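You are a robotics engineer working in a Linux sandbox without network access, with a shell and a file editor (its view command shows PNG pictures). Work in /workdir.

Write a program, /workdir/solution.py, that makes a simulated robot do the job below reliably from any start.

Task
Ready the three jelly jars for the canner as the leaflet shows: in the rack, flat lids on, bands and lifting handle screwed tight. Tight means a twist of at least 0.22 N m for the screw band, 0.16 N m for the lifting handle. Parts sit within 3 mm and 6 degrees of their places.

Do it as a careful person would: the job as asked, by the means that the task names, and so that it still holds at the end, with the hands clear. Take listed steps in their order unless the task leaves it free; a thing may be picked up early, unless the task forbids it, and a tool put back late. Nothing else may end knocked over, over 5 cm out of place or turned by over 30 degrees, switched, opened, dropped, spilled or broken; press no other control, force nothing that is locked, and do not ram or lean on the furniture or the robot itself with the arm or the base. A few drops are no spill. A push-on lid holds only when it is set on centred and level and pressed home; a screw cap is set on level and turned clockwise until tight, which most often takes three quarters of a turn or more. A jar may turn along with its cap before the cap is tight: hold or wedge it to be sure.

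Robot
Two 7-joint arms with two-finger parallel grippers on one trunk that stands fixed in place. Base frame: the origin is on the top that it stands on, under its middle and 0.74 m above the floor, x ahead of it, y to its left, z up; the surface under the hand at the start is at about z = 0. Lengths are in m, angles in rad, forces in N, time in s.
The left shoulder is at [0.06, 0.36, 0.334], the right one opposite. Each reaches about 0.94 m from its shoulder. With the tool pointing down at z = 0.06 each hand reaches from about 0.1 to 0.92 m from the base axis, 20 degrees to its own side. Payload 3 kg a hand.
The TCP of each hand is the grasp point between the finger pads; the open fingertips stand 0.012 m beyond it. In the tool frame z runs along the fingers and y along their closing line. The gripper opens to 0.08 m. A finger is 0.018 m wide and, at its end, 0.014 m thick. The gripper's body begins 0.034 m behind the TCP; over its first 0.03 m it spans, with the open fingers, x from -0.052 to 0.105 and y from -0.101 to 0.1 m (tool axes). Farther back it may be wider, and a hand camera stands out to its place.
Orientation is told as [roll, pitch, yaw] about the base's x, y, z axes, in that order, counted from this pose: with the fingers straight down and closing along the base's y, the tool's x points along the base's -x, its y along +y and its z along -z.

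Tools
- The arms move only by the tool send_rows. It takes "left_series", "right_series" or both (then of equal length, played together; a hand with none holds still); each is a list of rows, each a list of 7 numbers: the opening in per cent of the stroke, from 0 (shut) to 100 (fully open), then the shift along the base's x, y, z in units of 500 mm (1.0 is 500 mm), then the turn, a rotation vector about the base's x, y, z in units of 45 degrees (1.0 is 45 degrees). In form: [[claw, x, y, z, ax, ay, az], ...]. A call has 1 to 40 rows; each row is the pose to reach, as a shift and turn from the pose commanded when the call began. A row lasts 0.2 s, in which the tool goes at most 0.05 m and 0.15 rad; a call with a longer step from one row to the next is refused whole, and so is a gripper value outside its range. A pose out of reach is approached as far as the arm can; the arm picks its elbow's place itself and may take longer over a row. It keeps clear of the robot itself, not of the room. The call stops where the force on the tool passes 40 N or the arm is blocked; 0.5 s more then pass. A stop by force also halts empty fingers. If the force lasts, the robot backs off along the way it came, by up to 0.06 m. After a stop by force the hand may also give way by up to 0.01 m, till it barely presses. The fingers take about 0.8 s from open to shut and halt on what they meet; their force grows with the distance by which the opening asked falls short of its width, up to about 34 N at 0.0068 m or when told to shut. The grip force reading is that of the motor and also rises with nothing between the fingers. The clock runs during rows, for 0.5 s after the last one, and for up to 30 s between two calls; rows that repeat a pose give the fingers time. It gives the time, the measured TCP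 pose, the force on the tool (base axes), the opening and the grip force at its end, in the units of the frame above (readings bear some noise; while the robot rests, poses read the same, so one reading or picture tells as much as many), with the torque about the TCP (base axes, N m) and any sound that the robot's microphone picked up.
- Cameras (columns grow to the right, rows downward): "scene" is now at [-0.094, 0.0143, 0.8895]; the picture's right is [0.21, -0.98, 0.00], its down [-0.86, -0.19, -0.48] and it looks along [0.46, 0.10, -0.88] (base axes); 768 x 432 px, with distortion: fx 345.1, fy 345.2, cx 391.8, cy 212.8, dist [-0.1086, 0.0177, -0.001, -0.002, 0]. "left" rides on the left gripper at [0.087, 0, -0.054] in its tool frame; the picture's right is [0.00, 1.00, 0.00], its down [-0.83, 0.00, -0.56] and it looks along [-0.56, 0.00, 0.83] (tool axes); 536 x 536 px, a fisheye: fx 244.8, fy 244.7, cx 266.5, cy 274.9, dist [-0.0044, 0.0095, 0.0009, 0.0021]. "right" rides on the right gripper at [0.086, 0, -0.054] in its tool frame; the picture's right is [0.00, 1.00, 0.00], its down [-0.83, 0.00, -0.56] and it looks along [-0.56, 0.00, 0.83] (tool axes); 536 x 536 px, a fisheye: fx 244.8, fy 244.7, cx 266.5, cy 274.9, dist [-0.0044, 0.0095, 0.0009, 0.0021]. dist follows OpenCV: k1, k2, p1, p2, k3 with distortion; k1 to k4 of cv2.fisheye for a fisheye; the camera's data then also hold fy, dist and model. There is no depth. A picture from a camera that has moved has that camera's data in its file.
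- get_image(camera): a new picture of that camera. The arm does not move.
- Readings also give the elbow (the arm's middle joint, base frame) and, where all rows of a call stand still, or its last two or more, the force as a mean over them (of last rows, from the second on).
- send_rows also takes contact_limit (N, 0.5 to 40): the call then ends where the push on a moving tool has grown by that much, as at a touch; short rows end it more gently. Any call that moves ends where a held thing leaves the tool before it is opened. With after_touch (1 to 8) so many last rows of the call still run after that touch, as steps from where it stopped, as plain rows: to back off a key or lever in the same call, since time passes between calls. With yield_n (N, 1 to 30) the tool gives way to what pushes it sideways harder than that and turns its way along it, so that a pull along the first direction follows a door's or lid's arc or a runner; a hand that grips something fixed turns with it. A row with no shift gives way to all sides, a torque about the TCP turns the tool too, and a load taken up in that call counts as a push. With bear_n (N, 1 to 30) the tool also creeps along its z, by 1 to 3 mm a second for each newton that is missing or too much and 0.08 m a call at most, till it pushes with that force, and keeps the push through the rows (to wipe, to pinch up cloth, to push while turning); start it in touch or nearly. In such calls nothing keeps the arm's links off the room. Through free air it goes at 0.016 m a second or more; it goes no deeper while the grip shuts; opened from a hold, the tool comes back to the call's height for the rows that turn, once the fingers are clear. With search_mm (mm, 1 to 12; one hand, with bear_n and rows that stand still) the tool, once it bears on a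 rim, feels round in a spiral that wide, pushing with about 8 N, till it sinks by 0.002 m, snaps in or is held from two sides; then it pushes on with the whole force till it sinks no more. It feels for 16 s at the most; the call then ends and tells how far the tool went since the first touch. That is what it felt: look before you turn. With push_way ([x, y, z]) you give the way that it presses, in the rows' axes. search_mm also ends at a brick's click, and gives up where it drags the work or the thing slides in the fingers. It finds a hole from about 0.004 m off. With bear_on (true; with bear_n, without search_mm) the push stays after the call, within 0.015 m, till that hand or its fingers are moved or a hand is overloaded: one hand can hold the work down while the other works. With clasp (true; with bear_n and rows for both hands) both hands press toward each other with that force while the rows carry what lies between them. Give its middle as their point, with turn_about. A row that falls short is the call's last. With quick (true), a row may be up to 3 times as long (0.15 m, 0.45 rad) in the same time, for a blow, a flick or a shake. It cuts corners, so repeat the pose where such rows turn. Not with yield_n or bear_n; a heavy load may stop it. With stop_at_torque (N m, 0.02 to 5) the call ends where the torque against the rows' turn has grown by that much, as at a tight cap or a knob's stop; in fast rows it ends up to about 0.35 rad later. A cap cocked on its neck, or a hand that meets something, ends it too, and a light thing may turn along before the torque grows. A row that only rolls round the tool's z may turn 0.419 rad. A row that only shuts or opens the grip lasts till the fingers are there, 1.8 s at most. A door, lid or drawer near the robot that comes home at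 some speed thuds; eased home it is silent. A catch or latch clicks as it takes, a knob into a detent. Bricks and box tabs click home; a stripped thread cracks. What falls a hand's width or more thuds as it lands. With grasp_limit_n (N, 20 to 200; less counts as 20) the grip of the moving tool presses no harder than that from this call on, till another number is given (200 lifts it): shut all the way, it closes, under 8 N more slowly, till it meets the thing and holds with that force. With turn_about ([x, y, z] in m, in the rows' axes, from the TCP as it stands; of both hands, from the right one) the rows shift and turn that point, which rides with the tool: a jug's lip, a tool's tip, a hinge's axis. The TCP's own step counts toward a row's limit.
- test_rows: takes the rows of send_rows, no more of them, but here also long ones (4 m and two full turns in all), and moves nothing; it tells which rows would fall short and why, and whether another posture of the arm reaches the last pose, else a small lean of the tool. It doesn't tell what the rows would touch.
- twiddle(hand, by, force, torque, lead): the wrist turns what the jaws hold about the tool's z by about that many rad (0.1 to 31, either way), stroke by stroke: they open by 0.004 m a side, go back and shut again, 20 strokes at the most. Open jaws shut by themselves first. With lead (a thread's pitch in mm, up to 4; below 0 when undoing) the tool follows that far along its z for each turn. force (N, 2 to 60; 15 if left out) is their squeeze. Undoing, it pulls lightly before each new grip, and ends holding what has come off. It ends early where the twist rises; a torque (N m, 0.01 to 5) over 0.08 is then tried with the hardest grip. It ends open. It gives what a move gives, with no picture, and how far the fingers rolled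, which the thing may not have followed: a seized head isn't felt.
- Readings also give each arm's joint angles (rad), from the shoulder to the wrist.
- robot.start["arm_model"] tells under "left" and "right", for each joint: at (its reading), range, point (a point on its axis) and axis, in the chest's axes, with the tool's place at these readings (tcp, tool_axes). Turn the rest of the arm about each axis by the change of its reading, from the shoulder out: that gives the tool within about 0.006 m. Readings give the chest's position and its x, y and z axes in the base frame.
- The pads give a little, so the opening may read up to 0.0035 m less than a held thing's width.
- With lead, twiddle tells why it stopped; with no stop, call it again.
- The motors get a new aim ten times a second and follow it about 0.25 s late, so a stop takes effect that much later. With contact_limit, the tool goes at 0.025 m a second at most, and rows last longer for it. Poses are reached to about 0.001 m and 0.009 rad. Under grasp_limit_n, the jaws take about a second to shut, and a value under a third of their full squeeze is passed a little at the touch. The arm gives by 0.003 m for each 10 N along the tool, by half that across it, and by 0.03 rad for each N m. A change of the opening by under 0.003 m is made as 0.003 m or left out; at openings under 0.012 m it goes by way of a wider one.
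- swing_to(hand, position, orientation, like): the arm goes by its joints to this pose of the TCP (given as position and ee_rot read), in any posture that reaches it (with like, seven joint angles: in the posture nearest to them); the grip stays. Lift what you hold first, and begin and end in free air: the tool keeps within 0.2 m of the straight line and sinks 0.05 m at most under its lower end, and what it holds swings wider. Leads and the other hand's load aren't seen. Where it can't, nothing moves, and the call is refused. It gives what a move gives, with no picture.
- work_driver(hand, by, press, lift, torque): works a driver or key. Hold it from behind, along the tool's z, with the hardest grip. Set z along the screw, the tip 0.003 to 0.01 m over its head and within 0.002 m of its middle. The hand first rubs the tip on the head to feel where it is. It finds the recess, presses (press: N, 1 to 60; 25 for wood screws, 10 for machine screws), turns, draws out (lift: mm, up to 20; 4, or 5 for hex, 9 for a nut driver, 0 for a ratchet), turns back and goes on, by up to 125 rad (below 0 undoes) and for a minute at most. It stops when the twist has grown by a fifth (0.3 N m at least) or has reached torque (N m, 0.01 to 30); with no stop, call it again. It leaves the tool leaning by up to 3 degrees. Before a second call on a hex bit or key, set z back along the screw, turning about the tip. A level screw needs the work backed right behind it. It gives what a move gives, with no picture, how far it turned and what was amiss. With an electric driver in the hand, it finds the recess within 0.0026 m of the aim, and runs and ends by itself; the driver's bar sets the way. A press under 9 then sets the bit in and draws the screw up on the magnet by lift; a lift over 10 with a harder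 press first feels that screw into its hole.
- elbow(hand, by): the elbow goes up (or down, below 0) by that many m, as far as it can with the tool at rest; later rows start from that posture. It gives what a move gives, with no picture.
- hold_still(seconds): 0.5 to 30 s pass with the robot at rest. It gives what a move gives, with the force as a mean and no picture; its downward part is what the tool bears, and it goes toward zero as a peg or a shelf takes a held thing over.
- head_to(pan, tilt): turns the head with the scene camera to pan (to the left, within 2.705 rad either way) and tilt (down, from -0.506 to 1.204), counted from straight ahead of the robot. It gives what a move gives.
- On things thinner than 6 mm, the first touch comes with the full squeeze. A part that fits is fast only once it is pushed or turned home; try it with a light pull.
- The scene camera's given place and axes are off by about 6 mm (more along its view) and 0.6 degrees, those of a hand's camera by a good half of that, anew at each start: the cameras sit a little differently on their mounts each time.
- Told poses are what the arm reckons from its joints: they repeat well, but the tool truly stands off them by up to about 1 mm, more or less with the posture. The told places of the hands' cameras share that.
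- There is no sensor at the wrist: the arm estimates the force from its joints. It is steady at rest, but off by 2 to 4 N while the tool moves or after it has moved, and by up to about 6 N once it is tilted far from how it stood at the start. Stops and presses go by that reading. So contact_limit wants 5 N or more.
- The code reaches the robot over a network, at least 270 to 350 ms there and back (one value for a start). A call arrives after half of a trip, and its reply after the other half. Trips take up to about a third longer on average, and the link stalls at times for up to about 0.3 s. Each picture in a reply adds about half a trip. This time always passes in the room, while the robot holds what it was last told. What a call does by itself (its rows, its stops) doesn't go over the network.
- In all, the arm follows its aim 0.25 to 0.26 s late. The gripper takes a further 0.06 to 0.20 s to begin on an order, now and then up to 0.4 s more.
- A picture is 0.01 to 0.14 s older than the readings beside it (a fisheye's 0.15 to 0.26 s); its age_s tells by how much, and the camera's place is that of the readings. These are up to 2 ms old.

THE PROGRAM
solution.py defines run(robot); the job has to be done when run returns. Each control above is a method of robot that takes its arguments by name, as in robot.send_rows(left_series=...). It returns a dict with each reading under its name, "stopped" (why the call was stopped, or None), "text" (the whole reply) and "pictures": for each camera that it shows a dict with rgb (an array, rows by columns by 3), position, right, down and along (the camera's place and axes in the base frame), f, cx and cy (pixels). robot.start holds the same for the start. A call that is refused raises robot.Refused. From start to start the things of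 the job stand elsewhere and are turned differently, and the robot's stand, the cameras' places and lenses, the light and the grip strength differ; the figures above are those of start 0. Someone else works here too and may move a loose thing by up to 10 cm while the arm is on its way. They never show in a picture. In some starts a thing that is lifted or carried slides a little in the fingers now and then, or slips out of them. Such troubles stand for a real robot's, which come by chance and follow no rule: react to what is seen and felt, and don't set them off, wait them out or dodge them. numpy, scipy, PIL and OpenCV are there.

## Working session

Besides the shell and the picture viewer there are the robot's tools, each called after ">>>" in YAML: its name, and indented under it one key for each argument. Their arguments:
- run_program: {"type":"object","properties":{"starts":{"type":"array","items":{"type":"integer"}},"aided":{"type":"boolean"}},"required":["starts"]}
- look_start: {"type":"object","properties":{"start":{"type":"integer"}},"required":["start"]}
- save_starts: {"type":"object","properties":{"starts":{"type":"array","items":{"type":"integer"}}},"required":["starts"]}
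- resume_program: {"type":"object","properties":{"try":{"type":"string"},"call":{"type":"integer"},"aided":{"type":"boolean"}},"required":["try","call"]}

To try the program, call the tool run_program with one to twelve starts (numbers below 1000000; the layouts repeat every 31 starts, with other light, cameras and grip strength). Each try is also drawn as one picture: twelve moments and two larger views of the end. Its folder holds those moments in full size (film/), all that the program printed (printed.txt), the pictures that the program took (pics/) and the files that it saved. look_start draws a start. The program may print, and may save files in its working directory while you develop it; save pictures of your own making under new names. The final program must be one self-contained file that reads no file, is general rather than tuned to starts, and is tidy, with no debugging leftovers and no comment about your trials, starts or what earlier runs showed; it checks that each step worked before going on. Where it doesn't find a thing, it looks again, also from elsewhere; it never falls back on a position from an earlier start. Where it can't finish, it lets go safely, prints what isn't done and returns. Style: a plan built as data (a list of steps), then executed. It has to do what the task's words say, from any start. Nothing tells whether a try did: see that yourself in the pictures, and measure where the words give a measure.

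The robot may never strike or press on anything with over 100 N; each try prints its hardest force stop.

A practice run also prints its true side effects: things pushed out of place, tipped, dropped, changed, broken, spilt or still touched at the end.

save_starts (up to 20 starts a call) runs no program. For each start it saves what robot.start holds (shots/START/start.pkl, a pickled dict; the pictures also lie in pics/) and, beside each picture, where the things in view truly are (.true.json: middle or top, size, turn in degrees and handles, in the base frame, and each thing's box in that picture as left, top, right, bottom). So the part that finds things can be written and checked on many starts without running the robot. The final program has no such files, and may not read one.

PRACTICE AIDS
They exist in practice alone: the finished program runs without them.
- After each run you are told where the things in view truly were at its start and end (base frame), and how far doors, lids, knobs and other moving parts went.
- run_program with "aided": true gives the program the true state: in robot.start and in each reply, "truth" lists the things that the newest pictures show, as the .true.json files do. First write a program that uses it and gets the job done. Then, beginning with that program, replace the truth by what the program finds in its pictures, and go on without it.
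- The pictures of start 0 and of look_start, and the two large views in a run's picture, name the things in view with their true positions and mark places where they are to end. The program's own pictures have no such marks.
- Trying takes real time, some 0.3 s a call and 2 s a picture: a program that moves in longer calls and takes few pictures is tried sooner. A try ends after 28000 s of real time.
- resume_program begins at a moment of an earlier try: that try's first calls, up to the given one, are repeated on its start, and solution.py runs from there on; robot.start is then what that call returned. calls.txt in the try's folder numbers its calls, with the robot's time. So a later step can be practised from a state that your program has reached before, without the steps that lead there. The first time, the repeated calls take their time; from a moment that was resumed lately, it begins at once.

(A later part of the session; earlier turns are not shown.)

```bash
cd /workdir; sed -n 1,420p dev/src/60_job*
```

```text
# --------------------------------------------------------------------------- the work

def way_to_grasp(goals):
    """The tool's way to a grasp and up with the thing; the camera looks from the second pose."""
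    above = lifted(backed(goals, 0.07), hand_points(STROKE)[0])
    return [above, backed(goals, 0.07), backed(goals, 0.04), backed(goals, 0.02), goals,
            shifted(goals, 0.03 * Z), shifted(goals, 0.08 * Z)]


def way_to_release(points):
    """The tool's way down with a load and off again; the camera looks from the first pose."""
    return lambda goals: [lifted(shifted(goals, 0.06 * Z), points), shifted(goals, 0.03 * Z), goals,
                          backed(goals, 0.04), shifted(backed(goals, 0.04), 0.03 * Z)]


class Job:
    """The skills that the plan's steps use."""

    def __init__(self, robot):
        self.robot = robot
        self.world = World(View(robot.start["pictures"]["scene"]))
        self.hands = left, right = Hand(robot, "left", self.world), Hand(robot, "right", self.world)
        left.other, right.other = right, left
        self.hand = left
        self.overviews = []
        self.doubt = None
        self.chance, self.variety = np.random.default_rng(0), 0.0

    def use(self, hand):
        hand.other.park()
        self.hand = hand
        return hand

    def vary(self, costs):
        """After a failure, other choices get their turn."""
        return costs + self.variety * self.chance.random(np.shape(costs))

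    # ---- looking round

    def calibrate(self, hand):
        """Finds how the hand's camera sits on its mount, by the holes of the empty rack."""
        out, views = np.sign(hand.chain.shoulder[1]), []
        middle = spot_rack([View(self.robot.get_image(camera="scene")["pictures"]["scene"])])[0]
        for heading, distance, lean, aside in ((-1.8, 0.25, 0.26, 0.0), (-0.6, 0.34, 0.5, 0.07), (0.0, 0.27, 0.0, 0.0),
                                               (1.1, 0.25, 0.26, 0.0)):
            views += hand.look_from(middle + aside * out * Y, distance, self.vary(heading) * out, lean, 0.4)
        found = calibrate(views, hand.mount, middle)
        if found is None:
            raise Trouble(f"the {hand.side} camera does not see the rack's holes")
        hand.mount, self.world.rack = found
        hand.felt, hand.calibrated = np.median([view.felt for view in views], 0), True

    def overview(self, middle, distance):
        """Pictures of a point from three sides, by the hand on whose side it lies."""
        out = 1.0 if middle[1] > 0.5 * self.world.rack[1, 3] else -1.0
        hand, turn, views = self.use(self.hands[out < 0.0]), self.vary(0.0), []
        for heading in out * (turn + np.array([0.0, -1.6, -3.1])):
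            views += (hand.look_from(middle * (1.0, 1.0, 0.0), distance, heading, 0.15)
                      or hand.look_from(np.array([0.36, 0.8 * middle[1], 0.0]), 0.38, heading, 0.15))
        if len(views) < 2:
            raise Trouble("there is no place to look from")
        return views

    def survey(self):
        """Looks over the whole table."""
        world, views = self.world, {}
        for hand in self.hands:
            if not hand.calibrated:
                self.calibrate(self.use(hand))
            out = np.sign(hand.chain.shoulder[1])
            middle = np.array([0.35, world.rack[1, 3] + 0.23 * out, 0.0])
            views[hand] = middle, self.overview(middle, 0.4)
        self.overviews = [view for _, some in views.values() for view in some]
        if world.leaflet is None:
            world.measure_table(self.overviews)
        if not world.measure_fixtures(self.overviews):
            raise Trouble("the boards or the leaflet do not show")
        for middle, some in views.values():
            world.search(some, middle, 0.31)

    def look_again(self, middle):
        """Looks closely round a point where something went otherwise than planned."""
        views = self.overview(np.array([np.clip(middle[0], 0.26, 0.48), middle[1], 0.0]), 0.3)
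        if np.linalg.norm(middle - self.world.rack[:3, 3]) < 0.25:
            self.world.review_rack(views)
        self.world.search(views, middle * (1.0, 1.0, 0.0), 0.22)

    # ---- planning

    def plan_release(self, hand, kind, grip, seats, costs, without):
        """The best Move that brings a thing, held in that way, to one of the seats."""
        opening = kind.width(inverse(grip)) + 0.013
        points = np.vstack([hand_points(opening)[0], carry(grip, kind.points())])
        return hand.plan(seats @ inverse(grip), self.vary(costs), way_to_release(points), opening, without)

    def plan_placing(self, hand, thing, grip, place):
        seats = frame(self.world.seat(thing.kind, place)) @ spin(Z, circle(24))
        return self.plan_release(hand, thing.kind, grip, seats, np.zeros(len(seats)), [thing] + self.world.stack(place))

    def plan_setting_down(self, hand, thing, grip):
        """The best Move that leaves a thing on bare felt, upright if it can stand."""
        kind, (spots, room) = thing.kind, self.world.free_spots(self.overviews, [thing])
        leans = np.array([side * lean for lean in kind.rests for side in (-1.0, 1.0)])
        rests = spin(Y, np.radians(leans))
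        rests = shifted(rests, -kind.lowest(rests)[:, None] * Z)
        drop = np.maximum(0.003 - carry(rests @ inverse(grip), hand_points(STROKE)[0])[..., 2].min(-1), 0.0)
        rests, leans = shifted(rests, drop[:, None] * Z)[drop < 0.006], np.abs(leans[drop < 0.006]) - min(kind.rests)
        far = np.linalg.norm((spots - thing.middle)[:, :2], axis=1)
        across = np.maximum(-spots[:, 1] * np.sign(hand.chain.shoulder[1]), 0.0)
        spot_costs = 4.0 * far + 8.0 * across + 40.0 * (0.12 - room) + 10.0 * np.abs(spots[:, 0] - 0.38)
        if not len(spots) or not len(rests):
            return None
        best = [np.argmin(np.linalg.norm(spots - spot, axis=1)) for spot in peaks(-spot_costs, spots, 20, 0.06)]
        seats = frame(spots[best])[:, None, None] @ spin(Z, circle(12))[:, None] @ rests
        costs = np.broadcast_to(spot_costs[best, None, None] + 0.1 * leans, seats.shape[:3])
        return self.plan_release(hand, kind, grip, seats.reshape(-1, 4, 4), costs.ravel(), [thing])

    def plan_grasp(self, thing, place):
        """The best Move to a grasp with which the thing can go to its place or, with none given, to a free spot."""
        kind, stance = thing.kind, facing(thing.pose, np.cross(Z, thing.pose[:3, 2]))
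        grips, costs = kind.holds(place is None)
        widths = np.array([kind.width(grip) for grip in grips])
        goals = (stance @ spin(Z, circle(24)))[None] @ grips[:, None]
        tilt = np.pi - tilt_of(goals)
        costs = self.vary(costs[:, None] + 1.5 * tilt ** 2 + 3.0 * np.abs(goals[..., 2, 1]))
        costs[(tilt > 1.15) | (np.abs(goals[..., 2, 1]) > 0.5)] = np.inf
        ease = costs.copy()
        for width in np.unique(widths):
            usable = np.isfinite(costs) & (widths == width)[:, None]
            ease[usable] += self.hand.tightness(goals[usable], width + 0.011, [thing])
        found = []
        for k in np.argsort(ease.min(1))[:np.isfinite(ease.min(1)).sum()]:
            if len(found) >= 4 and ease[k].min() > ease.min() + 0.5 or len(found) >= 10:
                break
            for hand in self.hands:
                onward = (self.plan_setting_down(hand, thing, inverse(grips[k])) if place is None
                          else self.plan_placing(hand, thing, inverse(grips[k]), place))
                for room, extra in ((0.02, 0.0), (0.011, 1.5)) if onward else ():
                    move = hand.plan(goals[k], costs[k] + extra, way_to_grasp, widths[k] + room, [thing])
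                    if move:
                        found.append(move._replace(cost=move.cost + onward.cost, grip=inverse(grips[k])))
                        log("     option", hand.side, describe(inverse(grips[k])), "open %.3f cost %.1f + %.1f" % (move.opening, move.cost, onward.cost))  # dev
        return min(found, key=lambda move: move.cost, default=None)

    # ---- taking and putting

    def approach(self, move):
        """Brings the open hand to where it sees the thing before its fingers."""
        hand = self.use(move.hand)
        hand.set_fingers(move.opening)
        if not hand.travel(move.way[0], move.q):
            raise Trouble(f"the {hand.side} arm has no clear way")
        if np.linalg.norm(twist(hand.pose, move.way[1])[0]) > 0.005:
            hand.glide(move.way[1])
        return hand

    def take(self, thing, move):
        """Grasps a thing and lifts it. Tells False if a closer look shows that the grasp has no room."""
        kind, before = thing.kind, thing.pose
        self.doubt = thing.middle
        hand = self.approach(move)
        self.world.refine(thing, hand.look())
        goal = facing(thing.pose, before[:3, 1]) @ inverse(before) @ move.way[4]
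        if not np.isfinite(hand.tightness(goal[None], move.opening, [thing], slack=0.0005)[0]):
            hand.rise()
            return False
        hand.glide(backed(goal, 0.055))
        hand.reach(goal)
        hand.shut_on(kind, inverse(move.grip))
        hand.hold(thing, shifted(move.grip, (inverse(hand.pose) @ goal)[:3, 3] * (1.0, 0.0, 1.0)))
        self.world.things.remove(thing)
        hand.rise(0.03)
        return True

    def hover(self, hand, move):
        """Carries the held thing to above its goal and sees how it sits in the fingers."""
        if move is None or not hand.travel(move.way[0], move.q):
            raise Trouble(f"the {hand.side} arm has no way to put the {hand.held.kind.name} down")
        view = hand.look()
        return view if hand.follow_slip(view) else None

    def set_down(self, hand):
        """Leaves the held thing on a free spot."""
        thing = hand.held
        for _ in range(2):
            move, before = self.plan_setting_down(hand, thing, hand.grip), hand.grip
            self.hover(hand, move)
            if np.linalg.norm(before - hand.grip) < 0.1:
                break
        goal = shifted(move.way[2], -thing.kind.lowest(move.way[2] @ hand.grip) * Z)
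        self.doubt = goal[:3, 3]
        hand.glide(shifted(goal, 0.012 * Z), 0.02)
        hand.bear(6.0, 0.012)
        thing.pose = hand.pose @ hand.grip
        self.world.things.append(thing)
        hand.let_go()
        hand.rise()

    def aim(self, hand, place):
        """From above its place, the tool's pose that puts the held thing level onto it."""
        thing, world = hand.held, self.world
        for _ in range(4):
            view = self.hover(hand, self.plan_placing(hand, thing, hand.grip, place))
            if view is None:
                raise Trouble(f"the {thing.kind.name} does not show between the fingers")
            if not (world.stack(place) and world.locate_stack([view], place)):
                world.locate_rack([view])
                if world.stack(place) and not world.locate_stack([view], place):
                    raise Trouble("the jar does not show in its cup")
            now = hand.pose @ hand.grip
            goal = frame(world.seat(thing.kind, place)) @ inverse(along(now[:3, 3], now[:3, 2])) @ hand.pose
            shift, turn = twist(hand.pose, goal)
            if (np.linalg.norm(shift[:2]) < 0.02 and np.linalg.norm(turn) < 0.2
                    and np.isfinite(hand.tightness(goal[None], hand.width + 0.012, world.stack(place), 0.001)[0])):
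                return goal
        raise Trouble(f"the {thing.kind.name} cannot be lined up with its place")

    def seat(self, hand, place):
        """Lowers the held thing into its place, feeling for it if it comes to rest too high."""
        kind = hand.held.kind
        for _ in range(3):
            goal = self.aim(hand, place)
            hand.glide(shifted(goal, kind.way_in * Z), 0.015)
            hand.glide(shifted(goal, kind.way_in * Z))
            check(kind.name + " over its place", hand.pose @ hand.grip)  # dev
            hand.bear(8.0, kind.way_in)
            log("     high", hand.pose[2, 3] - goal[2, 3])  # dev
            if hand.pose[2, 3] - goal[2, 3] > 0.003:
                hand.bear(8.0, kind.way_in, search_mm=5.0 if kind is HANDLE else 3.0)
                log("     high after search", hand.pose[2, 3] - goal[2, 3])  # dev
            if -0.007 < hand.pose[2, 3] - goal[2, 3] < 0.003:
                return
            hand.rise(0.06)
        raise Trouble(f"the {kind.name} does not go down into its place")

    def fetch(self, kind, place):
        """Picks up a thing of that kind. Gives the hand, or None if something had to be set down elsewhere first."""
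        world = self.world
        if not world.loose(kind):
            self.survey()
        blockers = world.in_the_way(kind, place)
        things = sorted(world.loose(kind), key=lambda thing: self.vary(
            tilt_of(thing.pose) + np.linalg.norm(thing.middle - world.rack[:3, 3])))
        if not things:
            raise Trouble(f"no {kind.name} shows on the table")
        choices = [(thing, goal) for goal in (place, None) for thing in things]
        for thing, goal in [(thing, goal) for thing, goal in choices if thing in blockers or not blockers] + [
                (thing, None) for thing in blockers]:
            for _ in range(3):
                log("PLAN", kind.name, thing.middle, "tilt %.0f" % np.degrees(tilt_of(thing.pose)), goal)  # dev
                move = self.plan_grasp(thing, goal)
                if move is None:
                    break
                if self.take(thing, move):
                    if goal is not None:
                        return move.hand
                    self.set_down(move.hand)
                    return None
        self.doubt = (blockers or things)[0].middle
        raise Trouble(f"there is no room to grasp a {kind.name}")

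    def put(self, kind, place):
        """Step: a thing of that kind goes to its place, and is seen to sit there."""
        hand = next((hand for hand in self.hands if hand.held), None) or self.fetch(kind, place)
        if hand is None:
            return
        thing, self.doubt = hand.held, self.world.rack[:3, 3]
        self.world.turned[place], self.world.tight[place] = 0.0, False
        self.seat(hand, place)
        thing.pose = frame((*(hand.pose @ hand.grip)[:2, 3], kind.seat))
        self.world.things.append(thing)
        hand.let_go()
        hand.rise(0.02)
        thing.place = place
        if not self.world.still_placed(thing, [hand.look()]):
            thing.place = None
            raise Trouble(f"the {kind.name} does not sit in its place")
        self.doubt = None

    # ---- screwing

    def screwing_moves(self, hand, thing, sense):
        """Moves to a grasp from above with the wrist wound back; the elbow swings in a stroke and needs room too."""
        kind, without = thing.kind, self.world.stack(thing.place)
        goals = frame(thing.middle) @ spin(Z, circle(48)) @ kind.from_above
        opening, solids = kind.width(kind.from_above) + 0.014, hand.surroundings(without)
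        if not np.isfinite(hand.tightness(goals, opening, without, 0.002)).all():
            return
        halfway = (hand.chain.low[6] + hand.chain.high[6]) / 2.0 + np.linspace(-0.06, 0.06, 13)
        for cost, k, q in hand.rank(goals, self.vary(np.zeros(len(goals))), solids, halfway)[:4]:
            back, ahead = (hand.rolled(q, goals[k], way, solids) for way in (-sense, sense))
            stroke = np.array(back[::-1] + [q] + ahead)
            way = way_to_grasp(spin(Z, sense * ROLL_STEP * len(back), thing.middle) @ goals[k])
            above = hand.follow(stroke[0], way[2::-1], solids)
            if len(above) == 3 and len(stroke) > 8:
                cost += 2.0 * ROLL_STEP * (27 - len(stroke)) + 60.0 * max(0.05 - hand.arm_gap(stroke, solids).min(), 0.0)
                log("     screwing", hand.side, len(stroke), "%.1f" % cost, hand.arm_gap(stroke, solids).min(), stroke[0].round(2), stroke[-1].round(2))  # dev
                yield Move(cost, hand, way, above[-1], opening)

    def grasp_to_turn(self, thing, sense):
        """Takes hold of a placed band or handle from above and presses on it. Gives the hand."""
        kind = thing.kind
        moves = [move for hand in self.hands for move in self.screwing_moves(hand, thing, sense)]
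        if not moves:
            raise Trouble(f"there is no room to turn the {kind.name}")
        hand = self.approach(min(moves, key=lambda move: move.cost + 2.0 * (move.hand is not self.hand)))
        if not self.world.still_placed(thing, [hand.look()]):
            raise Trouble(f"the {kind.name} does not sit in its place")
        goal = facing(shifted(kind.from_above, thing.middle), hand.pose[:3, 1])
        hand.glide(backed(goal, 0.025))
        hand.reach(goal)
        hand.shut_on(kind, kind.from_above)
        hand.bear(kind.thread.press)
        return hand

    def release(self, hand, thing):
        thing.pose = frame((*hand.pose[:2, 3], self.world.height(thing.kind, thing.place)))
        hand.set_fingers(thing.kind.width(thing.kind.from_above) + 0.014)
        hand.rise(0.07)

    def stroke(self, hand, thing):
        """Turns as far as the arm can, slowly near home. Tells whether the twist stopped the hand twice running."""
        turned, place, thread = self.world.turned, thing.place, thing.kind.thread
        room, stops = hand.room_to_roll(1.0), 0
        for _ in range(8):
            free = 0.9 * thread.turn - turned[place]
            by, pace = (min(room, free), 0.2) if free > 0.3 and not stops else (min(room, 0.25 if stops else 1.9), 0.05)
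            if by < 0.1:
                break
            went = hand.roll(by, pace, bear_n=thread.press, stop_at_torque=TWIST)
            turned[place], room = turned[place] + went, room - went
            check_turn(hand, turned[place])  # dev
            if hand.stopped and "torque" not in hand.stopped:
                raise Trouble(f"turning the {thing.kind.name} was stopped: {hand.stopped}")
            stops = stops + 1 if hand.stopped else 0
            if stops == 2:
                return True
            if stops:
                hand.bear(thread.press)
                room = max(room, 0.15)
        return False

    def turn_back(self, thing):
        """Undoes a thread that binds before it is home, till it sits loose and level."""
        turned, place = self.world.turned, thing.place
        for _ in range(6):
            if turned[place] > -0.5:
                hand = self.grasp_to_turn(thing, -1.0)
                turned[place] += hand.roll(-min(hand.room_to_roll(-1.0), turned[place] + 1.0), 0.2, bear_n=12.0)
                self.release(hand, thing)
        turned[place] = 0.0

    def tighten(self, kind, place):
        """Step: the band or handle is screwed down, stroke by stroke, till the twist stops the hand."""
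        world, thing = self.world, self.world.placed(kind, place)
        self.doubt, begun = thing.middle, world.turned[place]
        for _ in range(20):
            hand = self.grasp_to_turn(thing, 1.0)
            stopped = self.stroke(hand, thing)
            self.release(hand, thing)
            if stopped or world.turned[place] > max(begun, kind.thread.turn) + 4.0:
                break
        if not stopped:
            raise Trouble(f"the {kind.name} does not come tight")
        if world.turned[place] < 0.75 * kind.thread.turn:
            self.turn_back(thing)
            raise Trouble(f"the {kind.name} bound before it was home")
        world.tight[place] = True
        if not world.still_placed(thing, [hand.look()]):
            raise Trouble(f"the {kind.name} does not show in its place")
        self.doubt = None

    # ---- carrying out the plan

    def is_done(self, step):
        thing = self.world.placed(step.kind, step.place)
        return thing is not None and (self.world.tight[step.place] or step.action is not Job.tighten)

    def clear_hand(self):
        """After a failure: the hand gets clear of things, and sets down what it still holds."""
        hand = self.hand
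        if not hand.held:
            if hand.opening == 0.0 and hand.width > 0.008:
                hand.set_fingers(min(hand.width + 0.014, STROKE))
            if carry(hand.pose, hand.outline())[:, 2].min() < 0.14:
                hand.glide(backed(hand.pose, 0.04), 0.02, 0.03)
        hand.rise(0.01)
        if hand.held:
            self.set_down(hand)

    def next_step(self, plan):
        """The first step that is not done, after looking at whatever is in doubt; None if all is seen to be done."""
        if self.world.leaflet is None:
            self.survey()
        if self.doubt is not None:
            self.clear_hand()
            self.look_again(self.doubt)
            self.doubt = None
        if all(map(self.is_done, plan)):
            self.world.review_rack(self.overview(self.world.rack[:3, 3], 0.3))
        return next((step for step in plan if not self.is_done(step)), None)

    def carry_out(self, plan):
        """Works through the plan. Gives the steps that are not done."""
        for hand in self.hands:
            hand.rise(max(0.37 - hand.pose[2, 3], 0.0))
            hand.rest = hand.q
        attempts = 0
        while attempts < MOST_ATTEMPTS and max(hand.clock for hand in self.hands) < MOST_SECONDS:
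            attempts += 1
            try:
                step = self.next_step(plan)
                if step is None:
                    break
                log("STEP", step.words)  # dev
                step.action(self, step.kind, step.place)
                if self.is_done(step):
                    attempts, self.variety = 0, 0.0
            except (Trouble, self.robot.Refused) as trouble:
                print("Trying again:", trouble)
```

```bash
cd /workdir; sed -n 420,460p dev/src/60_job*; cat dev/src/36_things* dev/src/40_world* dev/src/devlog.py; cat dev/xlib.py; cat dev/lg.sh
```

```text
                print("Trying again:", trouble)
                log("TROUBLE", trouble)  # dev
                self.variety = 0.4 * attempts
        for finish in (self.clear_hand, self.hand.park, self.hand.other.park):
            try:
                finish()
            except (Trouble, self.robot.Refused) as trouble:
                print("While clearing the hands:", trouble)
        return [step for step in plan if not self.is_done(step)]


# --------------------------------------------------------------------------- the plan

Step = namedtuple("Step", "action kind place words")

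MOST_ATTEMPTS, MOST_SECONDS = 7, 2400.0
MOST_SECONDS = 1400.0  # dev
PLAN = (
    [Step(Job.put, JAR, cup, f"jar {cup + 1} into the rack") for cup in range(3)]
    + [Step(Job.put, LID, cup, f"flat lid onto jar {cup + 1}") for cup in range(3)]
    + [step for cup in range(3) for step in (Step(Job.put, BAND, cup, f"screw band onto jar {cup + 1}"),
                                             Step(Job.tighten, BAND, cup, f"screw band of jar {cup + 1} tight"))]
    + [Step(Job.put, HANDLE, STUD, "lifting handle onto the stud"),
       Step(Job.tighten, HANDLE, STUD, "lifting handle tight")]
)


def run(robot):
    robot = Spy(robot)  # dev
    undone = Job(robot).carry_out(PLAN)
    print("Not done: " + "; ".join(step.words for step in undone) if undone else "The jars are ready for the canner.")
# --------------------------------------------------------------------------- the things and how they look

def leaning(tilt, count):
    """Axes that lean by tilt degrees, all round."""
    return list(ring(np.sin(np.radians(tilt)), np.cos(np.radians(tilt)), count))


class Area:
    """The part of the table that is searched: round a point, and not under the leaflet."""

    def __init__(self, middle, radius, leaflet, rack):
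        self.middle, self.radius, self.leaflet, self.rack = middle, radius, leaflet, rack

    def holds(self, points):
        local = np.abs(carry(inverse(self.leaflet), points))
        return ((np.linalg.norm((points - self.middle)[..., :2], axis=-1) < self.radius) & (points[..., 0] > 0.09)
                & ((local[..., 0] > LEAFLET.depth) | (local[..., 1] > LEAFLET.width)))

    def clear_of_rack(self, points):
        return (np.linalg.norm((points - self.rack[:3, 3])[..., :2], axis=-1) > RACK_RADIUS) | (points[..., 2] > 0.06)

    def sheet(self, height, step):
        return sheet(self.middle - self.radius - 0.04, self.middle + self.radius + 0.04, height, step)

    def peaks(self, score, points, count, apart, least):
        return peaks(score * self.holds(points), points, count, apart, least)


def grip_of(pitch, height):
    """The tool's pose on a thing: over its axis, leaned about the closing line."""
    return frame(np.multiply.outer(height, Z)) @ spin(Y, pitch) @ frame(axes=TOOL_DOWN)


Thread = namedtuple("Thread", "home press turn")


class Kind:
    """A turned part: its frame lies in its middle, with z toward the end that belongs on top."""

    name, count = "", 3
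    parts = ()                # the cylinders that make it up: radius, bottom, top
    grips = ()                # heights of the grasp point above its middle, the best first
    spare_grips = ()          # more of them, good enough to move it to a better spot
    shorts = (0.0,)           # how far the grasp point may stay short of its axis, for the fingertips' sake
    pitches = (0, 0)          # the tool's lean (degrees) against its axis with which it can be put in place
    rests = ()                # leans (degrees) with which it can be let go on the table, the best first
    seat = 0.0                # height of its middle as it is put in place
    way_in = 0.0              # how far above that it is still clear of everything
    play = 0.0                # how far off centre it may then be
    thread = None             # height of its middle when home, the press that holds its base still, the turn till home
    least_fit = 0.5
    contrast = None

    @property
    def bottom(self):
        return self.parts[0][1]

    @property
    def from_above(self):
        return grip_of(0.0, self.grips[0])

    def solids(self, pose):
        return [Solid(pose @ frame((low + high) / 2.0 * Z), (radius, (high - low) / 2.0))
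                for radius, low, high in self.parts]

    def points(self):
        return np.vstack([ring(radius, height, 12) for radius, low, high in self.parts
                          for height in np.linspace(low, high, int((high - low) / 0.02) + 2)])

    def width(self, tool):
        """What the fingers span with the tool at this pose in the thing's frame."""
        radius, low, high = min(self.parts, key=lambda part: max(part[1] - tool[2, 3], tool[2, 3] - part[2]))
        return high - low if abs(tool[2, 1]) > 0.7 else 2.0 * radius

    def holds(self, only_to_move):
        """The tool's poses on the thing in which the pads alone touch it, and a cost for each."""
        heights = np.array(self.grips + (self.spare_grips if only_to_move else ()))
        pitches = np.arange(-176, 180, 8) if only_to_move else np.arange(self.pitches[0], self.pitches[1] + 1, 4)
        pitch, choice, short = grid(np.radians(pitches), np.arange(len(heights)), self.shorts).T
        tools = backed(grip_of(pitch, heights[choice.astype(int)]), short[:, None])
        costs = 4.0 * np.minimum(np.abs(pitch), 0.2) + 1.5 * pitch ** 2 + 0.7 * choice + 2e4 * short ** 2
        fingers = carry(tools, np.array([hand_points(self.width(tool) + 0.004)[0] for tool in tools]))
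        clear = clearance(fingers, self.solids(frame())) > 0.0015
        clear &= carry(inverse(tools), self.points())[..., 2].min(-1) > -0.031
        return tools[clear], costs[clear]

    def lowest(self, pose):
        return carry(pose, self.points())[..., 2].min(-1)

    def fit(self, views, poses, **options):
        return best_fit(views, self, poses, **options)

    def settle(self, views, pose, hiders):
        """A thing that nearly stands on the table, a board or a pedestal does so exactly, if that fits as well."""
        level = min((0.0, BOARD_TOP, PEDESTAL_TOP), key=lambda top: abs(pose[2, 3] + self.bottom - top))
        tilt, off = np.degrees(tilt_of(pose)), abs(pose[2, 3] + self.bottom - level)
        if tilt > 16.0 or off > 0.007:
            return pose
        standing, score = fit(views, self, frame((*pose[:2, 3], level - self.bottom)), (0.004, 0.002, 0.0015), sliding, hiders)
        return standing if tilt < 7.0 and off < 0.005 or score > agreement(views, self, pose, hiders) - 0.06 else pose


class Jar(Kind):
    name = "jar"
    parts = ((0.027, -0.031, 0.016), (0.0225, 0.016, 0.031))
    grips, spare_grips, pitches, rests = (0.012, 0.006), (0.0,), (-16, 16), (0, 8, 15, 90)
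    seat, way_in, play = 0.034, 0.03, 0.012
    least_fit = 0.45
    jelly = ((0.0, -0.0275), (0.021, -0.0275), (0.024, -0.0245), (0.024, 0.0115), (0.0204, 0.018), (0.0204, 0.0235),
             (0.0, 0.0235))
    contrast = staticmethod(step_of((0.65, -1.0, 0.3), 0.12))

    def outline(self, eye):
        """The jelly through the glass and, seen from above, its brighter top inside the mouth."""
        body = silhouette(self.jelly, eye)
        slant = np.degrees(angle_between(eye, Z))
        if slant > 60.0:
            return body
        near = circle_edge(0.0201, 0.031)[0] @ unit(eye * (1.0, 1.0, 0.0)) / 0.0201
        top = join(part_of(circle_edge(0.0204, 0.0235), near < 0.0), part_of(circle_edge(0.0201, 0.031), near > 0.35))
        return top if slant < 18.0 else join(top, part_of(body, body[0][:, 2] < 0.012))

    def guesses(self, views, area):
        points = np.array([area.sheet(height, 0.003) for height in (0.035, 0.06)])
        score = np.array([ring_mean(seen(views, "jelly", layer), 0.0, 0.024, 0.003) for layer in points])
        return [[along(spot * (1.0, 1.0, 0.85), axis) for axis in [Z] + leaning(25, 4) + leaning(90, 8)]
                for spot in area.peaks(score, points, 5, 0.045, 0.3)]

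    def fit(self, views, poses, **options):
        """The jelly narrows toward the mouth; both ways round are tried."""
        found = best_fit(views, self, poses, **options)
        flipped = best_fit(views, self, [found[0] @ spin(X, np.pi, -0.002 * Z)], **options)
        log("     jar ways", found[1], flipped[1])  # dev
        return max(found, flipped, key=lambda f: f[1] + 0.08 * f[0][2, 2])


class Lid(Kind):
    name = "lid"
    parts = ((0.0245, -0.0025, 0.0025),)
    grips, spare_grips, pitches, rests = (0.0103,), (0.005, 0.0), (-8, 8), (0, 15, 30, 45)
    seat, way_in, play = 0.065, 0.008, 0.0024

    @staticmethod
    def contrast(inner, outer):
        """Gold against anything else, or glare against something darker."""
        glare = ramp(inner[..., 1], 200.0, 245.0) * (inner - outer)[..., 1] / 50.0
        return np.maximum(step_of((0.15, 0.75, -1.6), 0.2)(inner, outer), glare)

    def outline(self, eye):
        return silhouette(((0.0, -0.0005), (0.0246, -0.0005), (0.0246, 0.002), (0.0, 0.002)), eye)

    def guesses(self, views, area):
        points = np.array([area.sheet(height, 0.003) for height in (0.005, 0.017, 0.03, 0.048, 0.067)])
        gold = [seen(views, "gold", layer) for layer in points]
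        score = np.array([ring_mean(g, 0.0, 0.023, 0.003) - 2.0 * ring_mean(g, 0.028, 0.04, 0.003) for g in gold])
        return [[along(spot, axis) for axis in [Z] + leaning(25, 4)] for spot in area.peaks(score, points, 5, 0.04, 0.2)]


class Band(Kind):
    name = "band"
    parts = ((0.028, -0.0075, 0.0075),)
    grips, spare_grips, pitches, rests = (0.006, 0.009), (0.0,), (-8, 8), (0, 15, 30, 45, 90)
    seat, way_in, play = 0.068, 0.015, 0.008
    thread = Thread(home=0.062, press=28.0, turn=7.9)
    least_fit = 0.55
    contrast = staticmethod(step_of((-0.3, 0.0, 1.0), 0.15))

    def outline(self, eye):
        return join(circle_edge(0.0274, 0.0068), circle_edge(0.0183, 0.0068, -1.0, 36))

    def guesses(self, views, area):
        points = np.array([area.sheet(height, 0.002) for height in (0.015, 0.027, 0.042, 0.058, 0.075)])
        grey = [seen(views, "grey", layer) for layer in points]
        score = np.array([ring_mean(g, 0.018, 0.027, 0.002) - 0.5 * ring_mean(g, 0.0, 0.012, 0.002)
                          - ring_mean(g, 0.033, 0.04, 0.002) for g in grey])
        return [[along(spot - 0.007 * axis, axis) for axis in [Z] + leaning(20, 6)]
                for spot in area.peaks(score, points, 6, 0.035, 0.15)]


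class Handle(Kind):
    name, count = "handle", 1
    parts = ((0.0065, -0.06, 0.038), (0.017, 0.038, 0.06))
    grips, spare_grips, pitches, rests = (0.049,), (0.02, 0.0, -0.02, -0.04, -0.052), (-88, 8), (85,)
    shorts = (0.0, 0.005, 0.008)
    seat, way_in, play = 0.076, 0.018, 0.01
    thread = Thread(home=0.072, press=22.0, turn=25.1)
    least_fit = 0.45
    shape = ((0.0, -0.06), (0.006, -0.06), (0.006, 0.038), (0.013, 0.0381), (0.0165, 0.042), (0.0165, 0.056),
             (0.013, 0.06), (0.0, 0.06))
    contrast = staticmethod(any_step)

    def outline(self, eye):
        return silhouette(self.shape, eye)

    def holds(self, only_to_move):
        """To draw it out of a corner, the fingertips may also span the knob's length, just above the tube."""
        tools, costs = super().holds(only_to_move)
        if not only_to_move:
            return tools, costs
        ends = backed(grip_of(np.pi / 2.0, self.grips[0]), 0.0205) @ spin(Z, np.radians([-90.0, 90.0]))
        return np.vstack([tools, ends]), np.append(costs, (9.0, 9.0))

    def likeness(self, views, poses):
        """How much the colours at each pose are those of a dark knob on a lighter metal tube."""
        knob = carry(poses, np.vstack([ring(0.009, height, 8) for height in (0.044, 0.049, 0.054)]))
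        tube = carry(poses, np.linspace(-0.055, 0.03, 10)[:, None] * Z)
        darker = seen(views, "light", tube).mean(-1) - seen(views, "light", knob).mean(-1)
        metal = 1.0 - seen(views, "felt", tube).mean(-1)
        return ramp(seen(views, "dark", knob).mean(-1), 0.4, 0.85) * ramp(metal, 0.2, 0.7) * ramp(darker, -0.1, 0.3)

    def guesses(self, views, area):
        found = []
        for height, axes in ((0.024, leaning(81, 90)), (0.088, leaning(85, 90)), (0.121, [Z])):
            points = area.sheet(height, 0.003)
            dark = seen(views, "dark", points)
            knobs = ring_mean(dark, 0.0, 0.013, 0.003) - 0.5 * ring_mean(dark, 0.024, 0.034, 0.003)
            for knob in area.peaks(knobs * area.clear_of_rack(points), points, 6 if height < 0.05 else 2, 0.025, 0.35):
                poses = np.array([along(knob - 0.049 * axis, axis) for axis in axes])
                tubes = [seen(views, "plain", carry(poses, np.linspace(-0.055, 0.03, 10)[:, None] * Z)
                              + aside * np.cross(Z, axes)[:, None]).mean(-1) for aside in (0.0, -0.014, 0.014)]
                score = self.likeness(views, poses) * (0.3 + tubes[0] - 0.4 * (tubes[1] + tubes[2]))
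                if score.max() > 0.05:
                    found.append([shifted(poses[np.argmax(score)], rise * Z) for rise in (0.0, -0.006, 0.006)])
        return found

    def fit(self, views, poses, **options):
        pose, score = best_fit(views, self, poses, **options)
        return pose, score * self.likeness(views, pose)


JAR, LID, BAND, HANDLE = KINDS = Jar(), Lid(), Band(), Handle()


# --------------------------------------------------------------------------- what stands on the table

TABLE = block((-1.0, -2.0, -1.0), (2.0, 2.0, 0.0))
TRAVEL_FLOOR = block((-1.0, -2.0, -1.0), (2.0, 2.0, CARRY_HEIGHT - 0.005))
MAST = capsule(np.zeros(3), np.array([-0.1, 0.0, 0.9]), 0.06)
STUD = 3


class Trouble(Exception):
    """A step did not work out as planned."""


class Thing:
    """One jar, lid, band or handle; place is its cup, or the stud, once it is there."""

    def __init__(self, kind, pose, views, score):
        self.kind, self.pose, self.views, self.score = kind, pose, views, score
        self.place = None

    @property
    def middle(self):
        return self.pose[:3, 3]


class World:
    """Everything that the pictures have shown so far."""

    def __init__(self, scene):
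        self.rack = frame(spot_rack([scene])[0])
        self.far = self.left = 0.0
        self.measure_table([scene])
        self.boards, self.leaflet, self.pedestals = {}, None, []
        self.things = []
        self.turned, self.tight = [0.0] * (STUD + 1), [False] * (STUD + 1)

    def measure_table(self, views):
        self.far = table_edge(views, self.rack, X, self.rack[0, 3] + 0.34)
        self.left = table_edge(views, self.rack, Y, max(self.rack[1, 3] + 0.4, 0.5))

    def measure_fixtures(self, views):
        """Finds the boards and the leaflet; tells whether all of them showed."""
        low, high = (0.05, self.rack[1, 3] - 0.6), (self.far, self.left)
        boards = {board: board.find(views, low, high) for board in (JAR_BOARD, LID_BOARD)}
        leaflet, score = LEAFLET.find(views, self.rack)
< truncated lines 309-372 >
... again by its rim, and its turn by what its cups hold."""
        before = self.rack
        for wide in (False, True):
            if wide:
                middle = spot_rack(views, before[:3, 3] - 0.24, before[:3, 3] + 0.24)[0]
                self.move_rack(frame(middle, before[:3, :3]))
            pose, score = fit(views, RACK, self.rack, motions=sliding, hiders=self.standing())
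            log("     rack rim", (pose[:2, 3] - before[:2, 3]) * 1000, score)  # dev
            if score > 0.4:
                break
        else:
            self.move_rack(before)
            raise Trouble("the rack does not show")
        turns = np.radians(np.arange(-60.0, 60.0, 1.0))
        poses, score = pose @ spin(Z, turns), -0.7 * np.abs(turns)
        for cup in range(3):
            if self.placed(JAR, cup):
                score += np.maximum(*self.cup_colours(views, poses, cup))
            else:
                light = [seen(views, "light", carry(poses, (HOLES[cup][:, None] + ring(radius, 0.0, 4)).reshape(-1, 3)))
                         for radius in (0.0015, 0.0055)]
                score += np.clip(3.0 * (light[1] - light[0]) * (np.minimum(*light) > 0.0), -1.0, 1.0).mean(-1)
        log("     rack turn", np.degrees(turns[np.argmax(score)]), score.max())  # dev
        pose = poses[np.argmax(score)]
        empty = [cup for cup in range(3) if not self.placed(JAR, cup)]
        self.move_rack(fit_holes(views, pose, empty) if empty else pose)
        check("rack", self.rack)  # dev

    def hiders_of(self, thing):
        """What may hide part of a placed thing."""
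        own = [other for other in self.stack(thing.place) if KINDS.index(other.kind) <= KINDS.index(thing.kind)]
        return RACK.solids(self.rack)[2:] + [
            solid for other in self.things if other not in own for solid in other.kind.solids(other.pose)]

    def locate_stack(self, views, cup):
        """Finds the top of what stands in a cup exactly; tells whether it is there."""
        stack = self.stack(cup)
        top = stack[-1]
        pose, score = slide_onto(views, top.kind, top.pose, self.hiders_of(top))
        log("     stack", cup, top.kind.name, (pose[:2, 3] - top.middle[:2]) * 1000, score)  # dev
        check(top.kind.name, pose)  # dev
        if score < 0.8 * top.kind.least_fit:
            return False
        for thing in stack:
            thing.pose = frame((*pose[:2, 3], thing.middle[2]))
        return True

    def still_placed(self, thing, views):
        """Whether the views show a placed thing sitting level on what is under it; its place is made exact."""
        kind, hiders = thing.kind, self.hiders_of(thing)
        level, score = slide_onto(views, kind, thing.pose, hiders)
        tipped, tipped_score = fit(views, kind, level, (0.004, 0.003, 0.002, 0.0015), tipping, hiders)
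        off = level[:2, 3] - self.seat(kind, thing.place)[:2]
        log("     placed?", kind.name, "off", off * 1000, "moved", (level[:2, 3] - thing.middle[:2]) * 1000, "score %.2f tipped %.2f tilt %.1f" % (score, tipped_score, np.degrees(tilt_of(tipped))))  # dev
        check(kind.name, level)  # dev
        askew = tilt_of(tipped) > np.radians(4.0) and tipped_score > score + 0.12
        if askew or score < 0.8 * kind.least_fit or np.linalg.norm(off) > kind.play:
            return False
        for each in self.stack(thing.place) if kind is BAND else [thing]:
            each.pose = frame((*level[:2, 3], each.middle[2]))
        return True

    def review_rack(self, views):
        """Whatever no longer shows in its place is no longer counted as being there."""
        self.locate_rack(views)
        for cup in range(3):
            jelly, gold = self.cup_colours(views, self.rack, cup)
            log("     cup", cup, jelly, gold)  # dev
            for thing in self.stack(cup)[::-1]:
                shows = {JAR: jelly + gold > 0.3, LID: gold > 0.5 * jelly + 0.15}.get(thing.kind, True)
                if shows and (self.locate_stack(views, cup) or thing.kind is not BAND):
                    break
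                self.things.remove(thing)
        for handle in self.stack(STUD):
            if not self.still_placed(handle, views):
                self.things.remove(handle)

    def in_the_way(self, kind, place):
        """The loose things that lie on a place or close by it."""
        column = self.seat(kind, place) + np.linspace(kind.bottom, 0.1, 12)[:, None] * Z
        return [thing for thing in self.things if thing.place is None
                and clearance(column, thing.kind.solids(thing.pose)) < kind.parts[0][0] + 0.006]

    def adopt(self, thing, views):
        """Counts a thing as placed if it sits level where one of its kind belongs next."""
        kind, pose = thing.kind, thing.pose
        for place in [STUD] if kind is HANDLE else range(3):
            off = thing.middle - self.seat(kind, place)
            if len(self.stack(place)) == KINDS.index(kind) % STUD and np.linalg.norm(off) < 0.015 and tilt_of(pose) < 0.3:
                thing.place, thing.pose = place, frame((*pose[:2, 3], self.height(kind, place)))
                if self.still_placed(thing, views):
                    return True
                thing.place, thing.pose = None, pose
        return False

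    # ---- loose things

    def refine(self, thing, view):
        """Makes a loose thing's pose exact by a close view."""
        kind, views = thing.kind, thing.views[-4:] + [view]
        hiders = self.hiders() + [
            solid for other in self.things if other is not thing for solid in other.kind.solids(other.pose)]
        near = slide_onto([view], kind, thing.pose, hiders)[0]
        pose = kind.settle(views, best_fit(views, kind, [thing.pose, near], hiders=hiders)[0], hiders)
        exact, score = fit([view], kind, pose, (0.003, 0.002, 0.0015), sliding, hiders)
        log("     near", kind.name, (near[:2, 3] - thing.middle[:2]) * 1000, (pose[:3, 3] - thing.middle) * 1000, (exact - pose)[:2, 3] * 1000, "%.2f" % score)  # dev
        if score < 0.75 * kind.least_fit or np.linalg.norm(exact - pose) > 0.003:
            raise Trouble(f"the {kind.name} is not where it was seen")
        thing.pose, thing.views = exact, views
        check(kind.name, thing.pose)  # dev

    def hiders(self):
        return LEAFLET.solids(self.leaflet) + [solid for board, pose in self.boards.items() for solid in board.solids(pose)]

    def unmoved(self, thing, views):
        pose, score = fit(views, thing.kind, thing.pose, (0.005, 0.003, 0.002), sliding, self.hiders())
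        return score > thing.kind.least_fit and np.linalg.norm(pose[:3, 3] - thing.middle) < 0.003

    def search(self, views, middle, radius):
        """Brings what is known of the loose things round a point up to date; one at that point is measured anew."""
        area, hiders = Area(middle, radius, self.leaflet, self.rack), self.hiders()
        old = [thing for thing in self.things if thing.place is None and area.holds(thing.middle[None])[0]
               and not (np.linalg.norm((thing.middle - middle)[:2]) > 0.03 and self.unmoved(thing, views))]
        self.things = [thing for thing in self.things if thing not in old]
        for kind in KINDS:
            guesses = kind.guesses(views, area) + [[thing.pose] for thing in old if thing.kind is kind]
            for pose, score in sorted((kind.fit(views, poses, hiders=hiders) for poses in guesses), key=lambda f: -f[1]):
                rivals = [thing for thing in self.things if thing.kind is kind]
                apart = min((np.linalg.norm(thing.middle - pose[:3, 3]) for thing in rivals), default=1.0)
                log("   found", kind.name, pose[:3, 3], "tilt %.0f" % np.degrees(tilt_of(pose)), "%.2f" % score, "apart %.3f" % apart)  # dev
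                sunk = clearance(carry(pose, kind.points()), LEAFLET.solids(self.leaflet) + [TABLE]) < -0.007
                if score < kind.least_fit or sunk or apart < 0.025:
                    continue
                if len(rivals) == kind.count:
                    weakest = min(rivals, key=lambda thing: thing.score + (thing.place is not None))
                    if weakest.place is not None or score < weakest.score + 0.03:
                        continue
                    self.things.remove(weakest)
                thing = Thing(kind, pose, views, score)
                self.things.append(thing)
                if not self.adopt(thing, views):
                    thing.pose = kind.settle(views, pose, hiders)
                check(kind.name, thing.pose)  # dev
        for lid in self.loose(LID):
            if abs(lid.middle[2] + LID.bottom - PEDESTAL_TOP) < 1e-4 and clearance(lid.middle[None], self.pedestals) > 0.01:
                self.pedestals.append(Solid(frame(lid.middle * (1.0, 1.0, 0.0)), (0.017, PEDESTAL_TOP - 0.001)))

    def free_spots(self, views, without=()):
        """Points of bare felt, each with the room that it has round it."""
        spots = grid(np.arange(0.16, 0.56, 0.035), self.rack[1, 3] + np.arange(-0.49, 0.5, 0.035), (0.0,))
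        bare = seen(views, "felt", spots[:, None] + np.vstack([ring(0.02, 0.0, 6), ring(0.045, 0.0, 12)])).mean(-1)
        room = clearance(spots[:, None] + 0.008 * Z, self.solids(without)[1:], most=0.12)
        return spots[(bare > 0.85) & (room > 0.05)], room[(bare > 0.85) & (room > 0.05)]


import time, pickle, os
np.set_printoptions(precision=4, suppress=True, linewidth=220)
_LOG = []; _T = {'truth': None, 'n': 0, 'clock': 0.0}
def log(*a):
    if not _LOG: _LOG.append(open('log.txt', 'w', buffering=1) if '/runs/' in os.getcwd() else open('/tmp/log.txt', 'w', buffering=1))
    print(*[np.round(x, 4 if np.abs(x).max() < 1 else 1) if isinstance(x, (np.ndarray, np.floating)) and np.size(x) and np.size(x) != 7 else x for x in a], file=_LOG[0])
def log_reply(side, r):
    extra = [l[:260] for l in r["text"].split("\n") if not l.startswith(("left", "right", "chest", "head", "clock"))] if _T['n'] else ''
    log("  #%d" % _T['n'], side[0], r["clock"], r[side + "_position"], r[side + "_ee_rot"], "F", r[side + "_force"], "Tz", r[side + "_ft_torque"][2], "w", r[side + "_grip_width"], "q", np.round(r[side + "_joint angles"], 2).tolist(), extra or "")
def describe(g):
    a = g[:3, 2]
    return "(%.1f %.1f %.1f p%.1f r%.1f)" % (*(1000 * g[:3, 3]), np.degrees(np.arctan2(a[0], -a[2])), np.degrees(np.arcsin(a[1])))
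def nearest(name, p):
    T = [t for t in _T['truth'] or [] if t['name'].endswith(name.split()[0]) and 'centre' in t]
    return min(T, key=lambda t: np.linalg.norm(np.array(t['centre']) - p)) if T else None
def check(name, pose, tool=None):
    t = nearest(name, pose[:3, 3])
    if t:
        e = 1000 * (pose[:3, 3] - t['centre']) * ((1, 1, 0) if name == 'rack' else 1)
        if tool is not None: e = e @ tool[:3, :3]
        log("       ERR", name, np.round(e, 1), "tilt %.1f true %s" % (np.degrees(tilt_of(pose)), t['tilt']), t['centre'], t['yaw'])
def check_turn(hand, turned):
    p = hand.pose[:3, 3]
    log("     turned %.2f" % turned, [(n, t['centre'], t['yaw'], t['tilt']) for n in (('band', 'jar', 'rack') if p[2] < 0.1 else ('handle', 'rack')) for t in [nearest(n, p)] if t])
def keep_picture(hand, picture):
    with open('views.pkl' if '/runs/' in os.getcwd() else '/tmp/views.pkl', 'ab') as f:
        pickle.dump(dict(n=_T['n'], side=hand.side, tool=hand.pose, mount=hand.mount, width=hand.width, felt=hand.felt, truth=_T['truth'],
                         held=hand.held and hand.held.kind.name, grip=hand.grip, pic={k: v for k, v in picture.items() if k != 'rgb'}), f)
    log("  #%d picture" % _T['n'], hand.side)
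class Spy:
    def __init__(s, robot): s.robot, s.start, s.Refused = robot, robot.start, robot.Refused; _T['truth'] = robot.start.get('truth')
    def __getattr__(s, name):
        def call(**k):
            r = getattr(s.robot, name)(**k); _T['n'] += 1
            if r.get('clock', 0) > 1700 or _T['n'] > 1500: raise SystemExit('budget')
            if r.get('truth'): _T['truth'] = r['truth']
            return r
        return call
import numpy as np, os, sys, time, pickle
from scipy.spatial.transform import Rotation as Rot
R0=np.diag([-1.,1,-1])
def pose(r,h):
    return np.array(r[h+'_position']), Rot.from_euler('xyz',r[h+'_ee_rot']).as_matrix()@R0
def ori(yaw=0,pitch=0,roll=0):
    return Rot.from_euler('ZYX',[yaw,pitch,roll],degrees=True).as_matrix()@R0
class X:
    def __init__(s,robot):
        s.robot=robot; s.r=robot.start; s.g={'left':100,'right':100}; s.n=0
        if 'left_position' not in s.r: s.r=robot.hold_still(seconds=0.5)
    def log(s,tag,h):
        r=s.r
        print(tag,h,r['clock'],r[h+'_position'],r[h+'_ee_rot'],'F',r[h+'_force'],'T',r[h+'_ft_torque'],'w',r[h+'_grip_width'],r[h+'_grip_force'],[l[:110] for l in r['text'].split('\n') if not l.startswith(('left','right','chest','head','clock'))] or '')
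    def move(s,h,p,R=None,g=None,v=0.045,hold=1,**kw):
        p0,Rc=pose(s.r,h)
        if R is None: R=Rc
        if g is not None: s.g[h]=g
        d=np.array(p)-p0; w=Rot.from_matrix(R@Rc.T).as_rotvec()
        n=max(1,int(np.ceil(max(np.linalg.norm(d)/v,np.linalg.norm(w)/0.14))))
        n=min(n,39)
        rows=[[s.g[h],*(d*k/n/0.5),*(w*k/n/(np.pi/4))] for k in range(1,n+1)]
        rows+=[rows[-1]]*hold
        s.r=s.robot.send_rows(**{h+'_series':[[float(x) for x in r] for r in rows]},**kw)
        s.log('move',h)
    def rows(s,h,rows,**kw):
        s.r=s.robot.send_rows(**{h+'_series':[[float(x) for x in r] for r in rows]},**kw); s.log('rows',h)
    def rel(s,h,d,**kw): s.move(h,pose(s.r,h)[0]+d,**kw)
    def grip(s,h,g,**kw):
        s.g[h]=g; s.rows(h,[[g,0,0,0,0,0,0]]*2,**kw)
    def pic(s,c):
        r=s.robot.get_image(camera=c); s.truth=r.get('truth'); return r
    def show(s,*names):
        for t in s.truth or []:
            if any(n in t['name'] for n in names): print('   T',t['name'],t['centre'],t['yaw'],t['tilt'],{k:v for k,v in t.items() if k not in('name','centre','yaw','tilt','size','foot_top_z','box')} or '')
def quiet():
    sys.stdout=open('log.txt','w',buffering=1)

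def near(x,c,r=0.03):
    print('   T',' | '.join('%s %s y%d t%d'%(t['name'].split()[-1],t['centre'],t['yaw'],t['tilt']) for t in x.truth if 'yaw' in t and (np.hypot(t['centre'][0]-c[0],t['centre'][1]-c[1])<r or 'rack' in t['name'])))
def relyaw(x,c,a='band',b='jar',r=0.03):
    T=x.r.get('truth') or []
    f=lambda n:[t for t in T if t['name'].split()[-1]==n and np.hypot(t['centre'][0]-c[0],t['centre'][1]-c[1])<r]
    A,B=f(a),f(b)
    if not A or not B: return 'none'
    return '%s y%d %s y%d z%.3f rel %d'%(b,B[0]['yaw'],a,A[0]['yaw'],A[0]['centre'][2],(A[0]['yaw']-B[0]['yaw'])%360)
#!/bin/bash
# lg.sh run from to [width] : compact log
sed -n "$2,$3p" /workdir/runs/$1/log.txt | grep -v "option\|jar ways\| picture \|screwing" | sed 's/; the commanded pose is now the measured one//; s/ (the readings are from after the stop)//; s/, /,/g; s/  */ /g; s/\([^0-9]\)0\./\1./g' | cut -c1-${4:-200}
```

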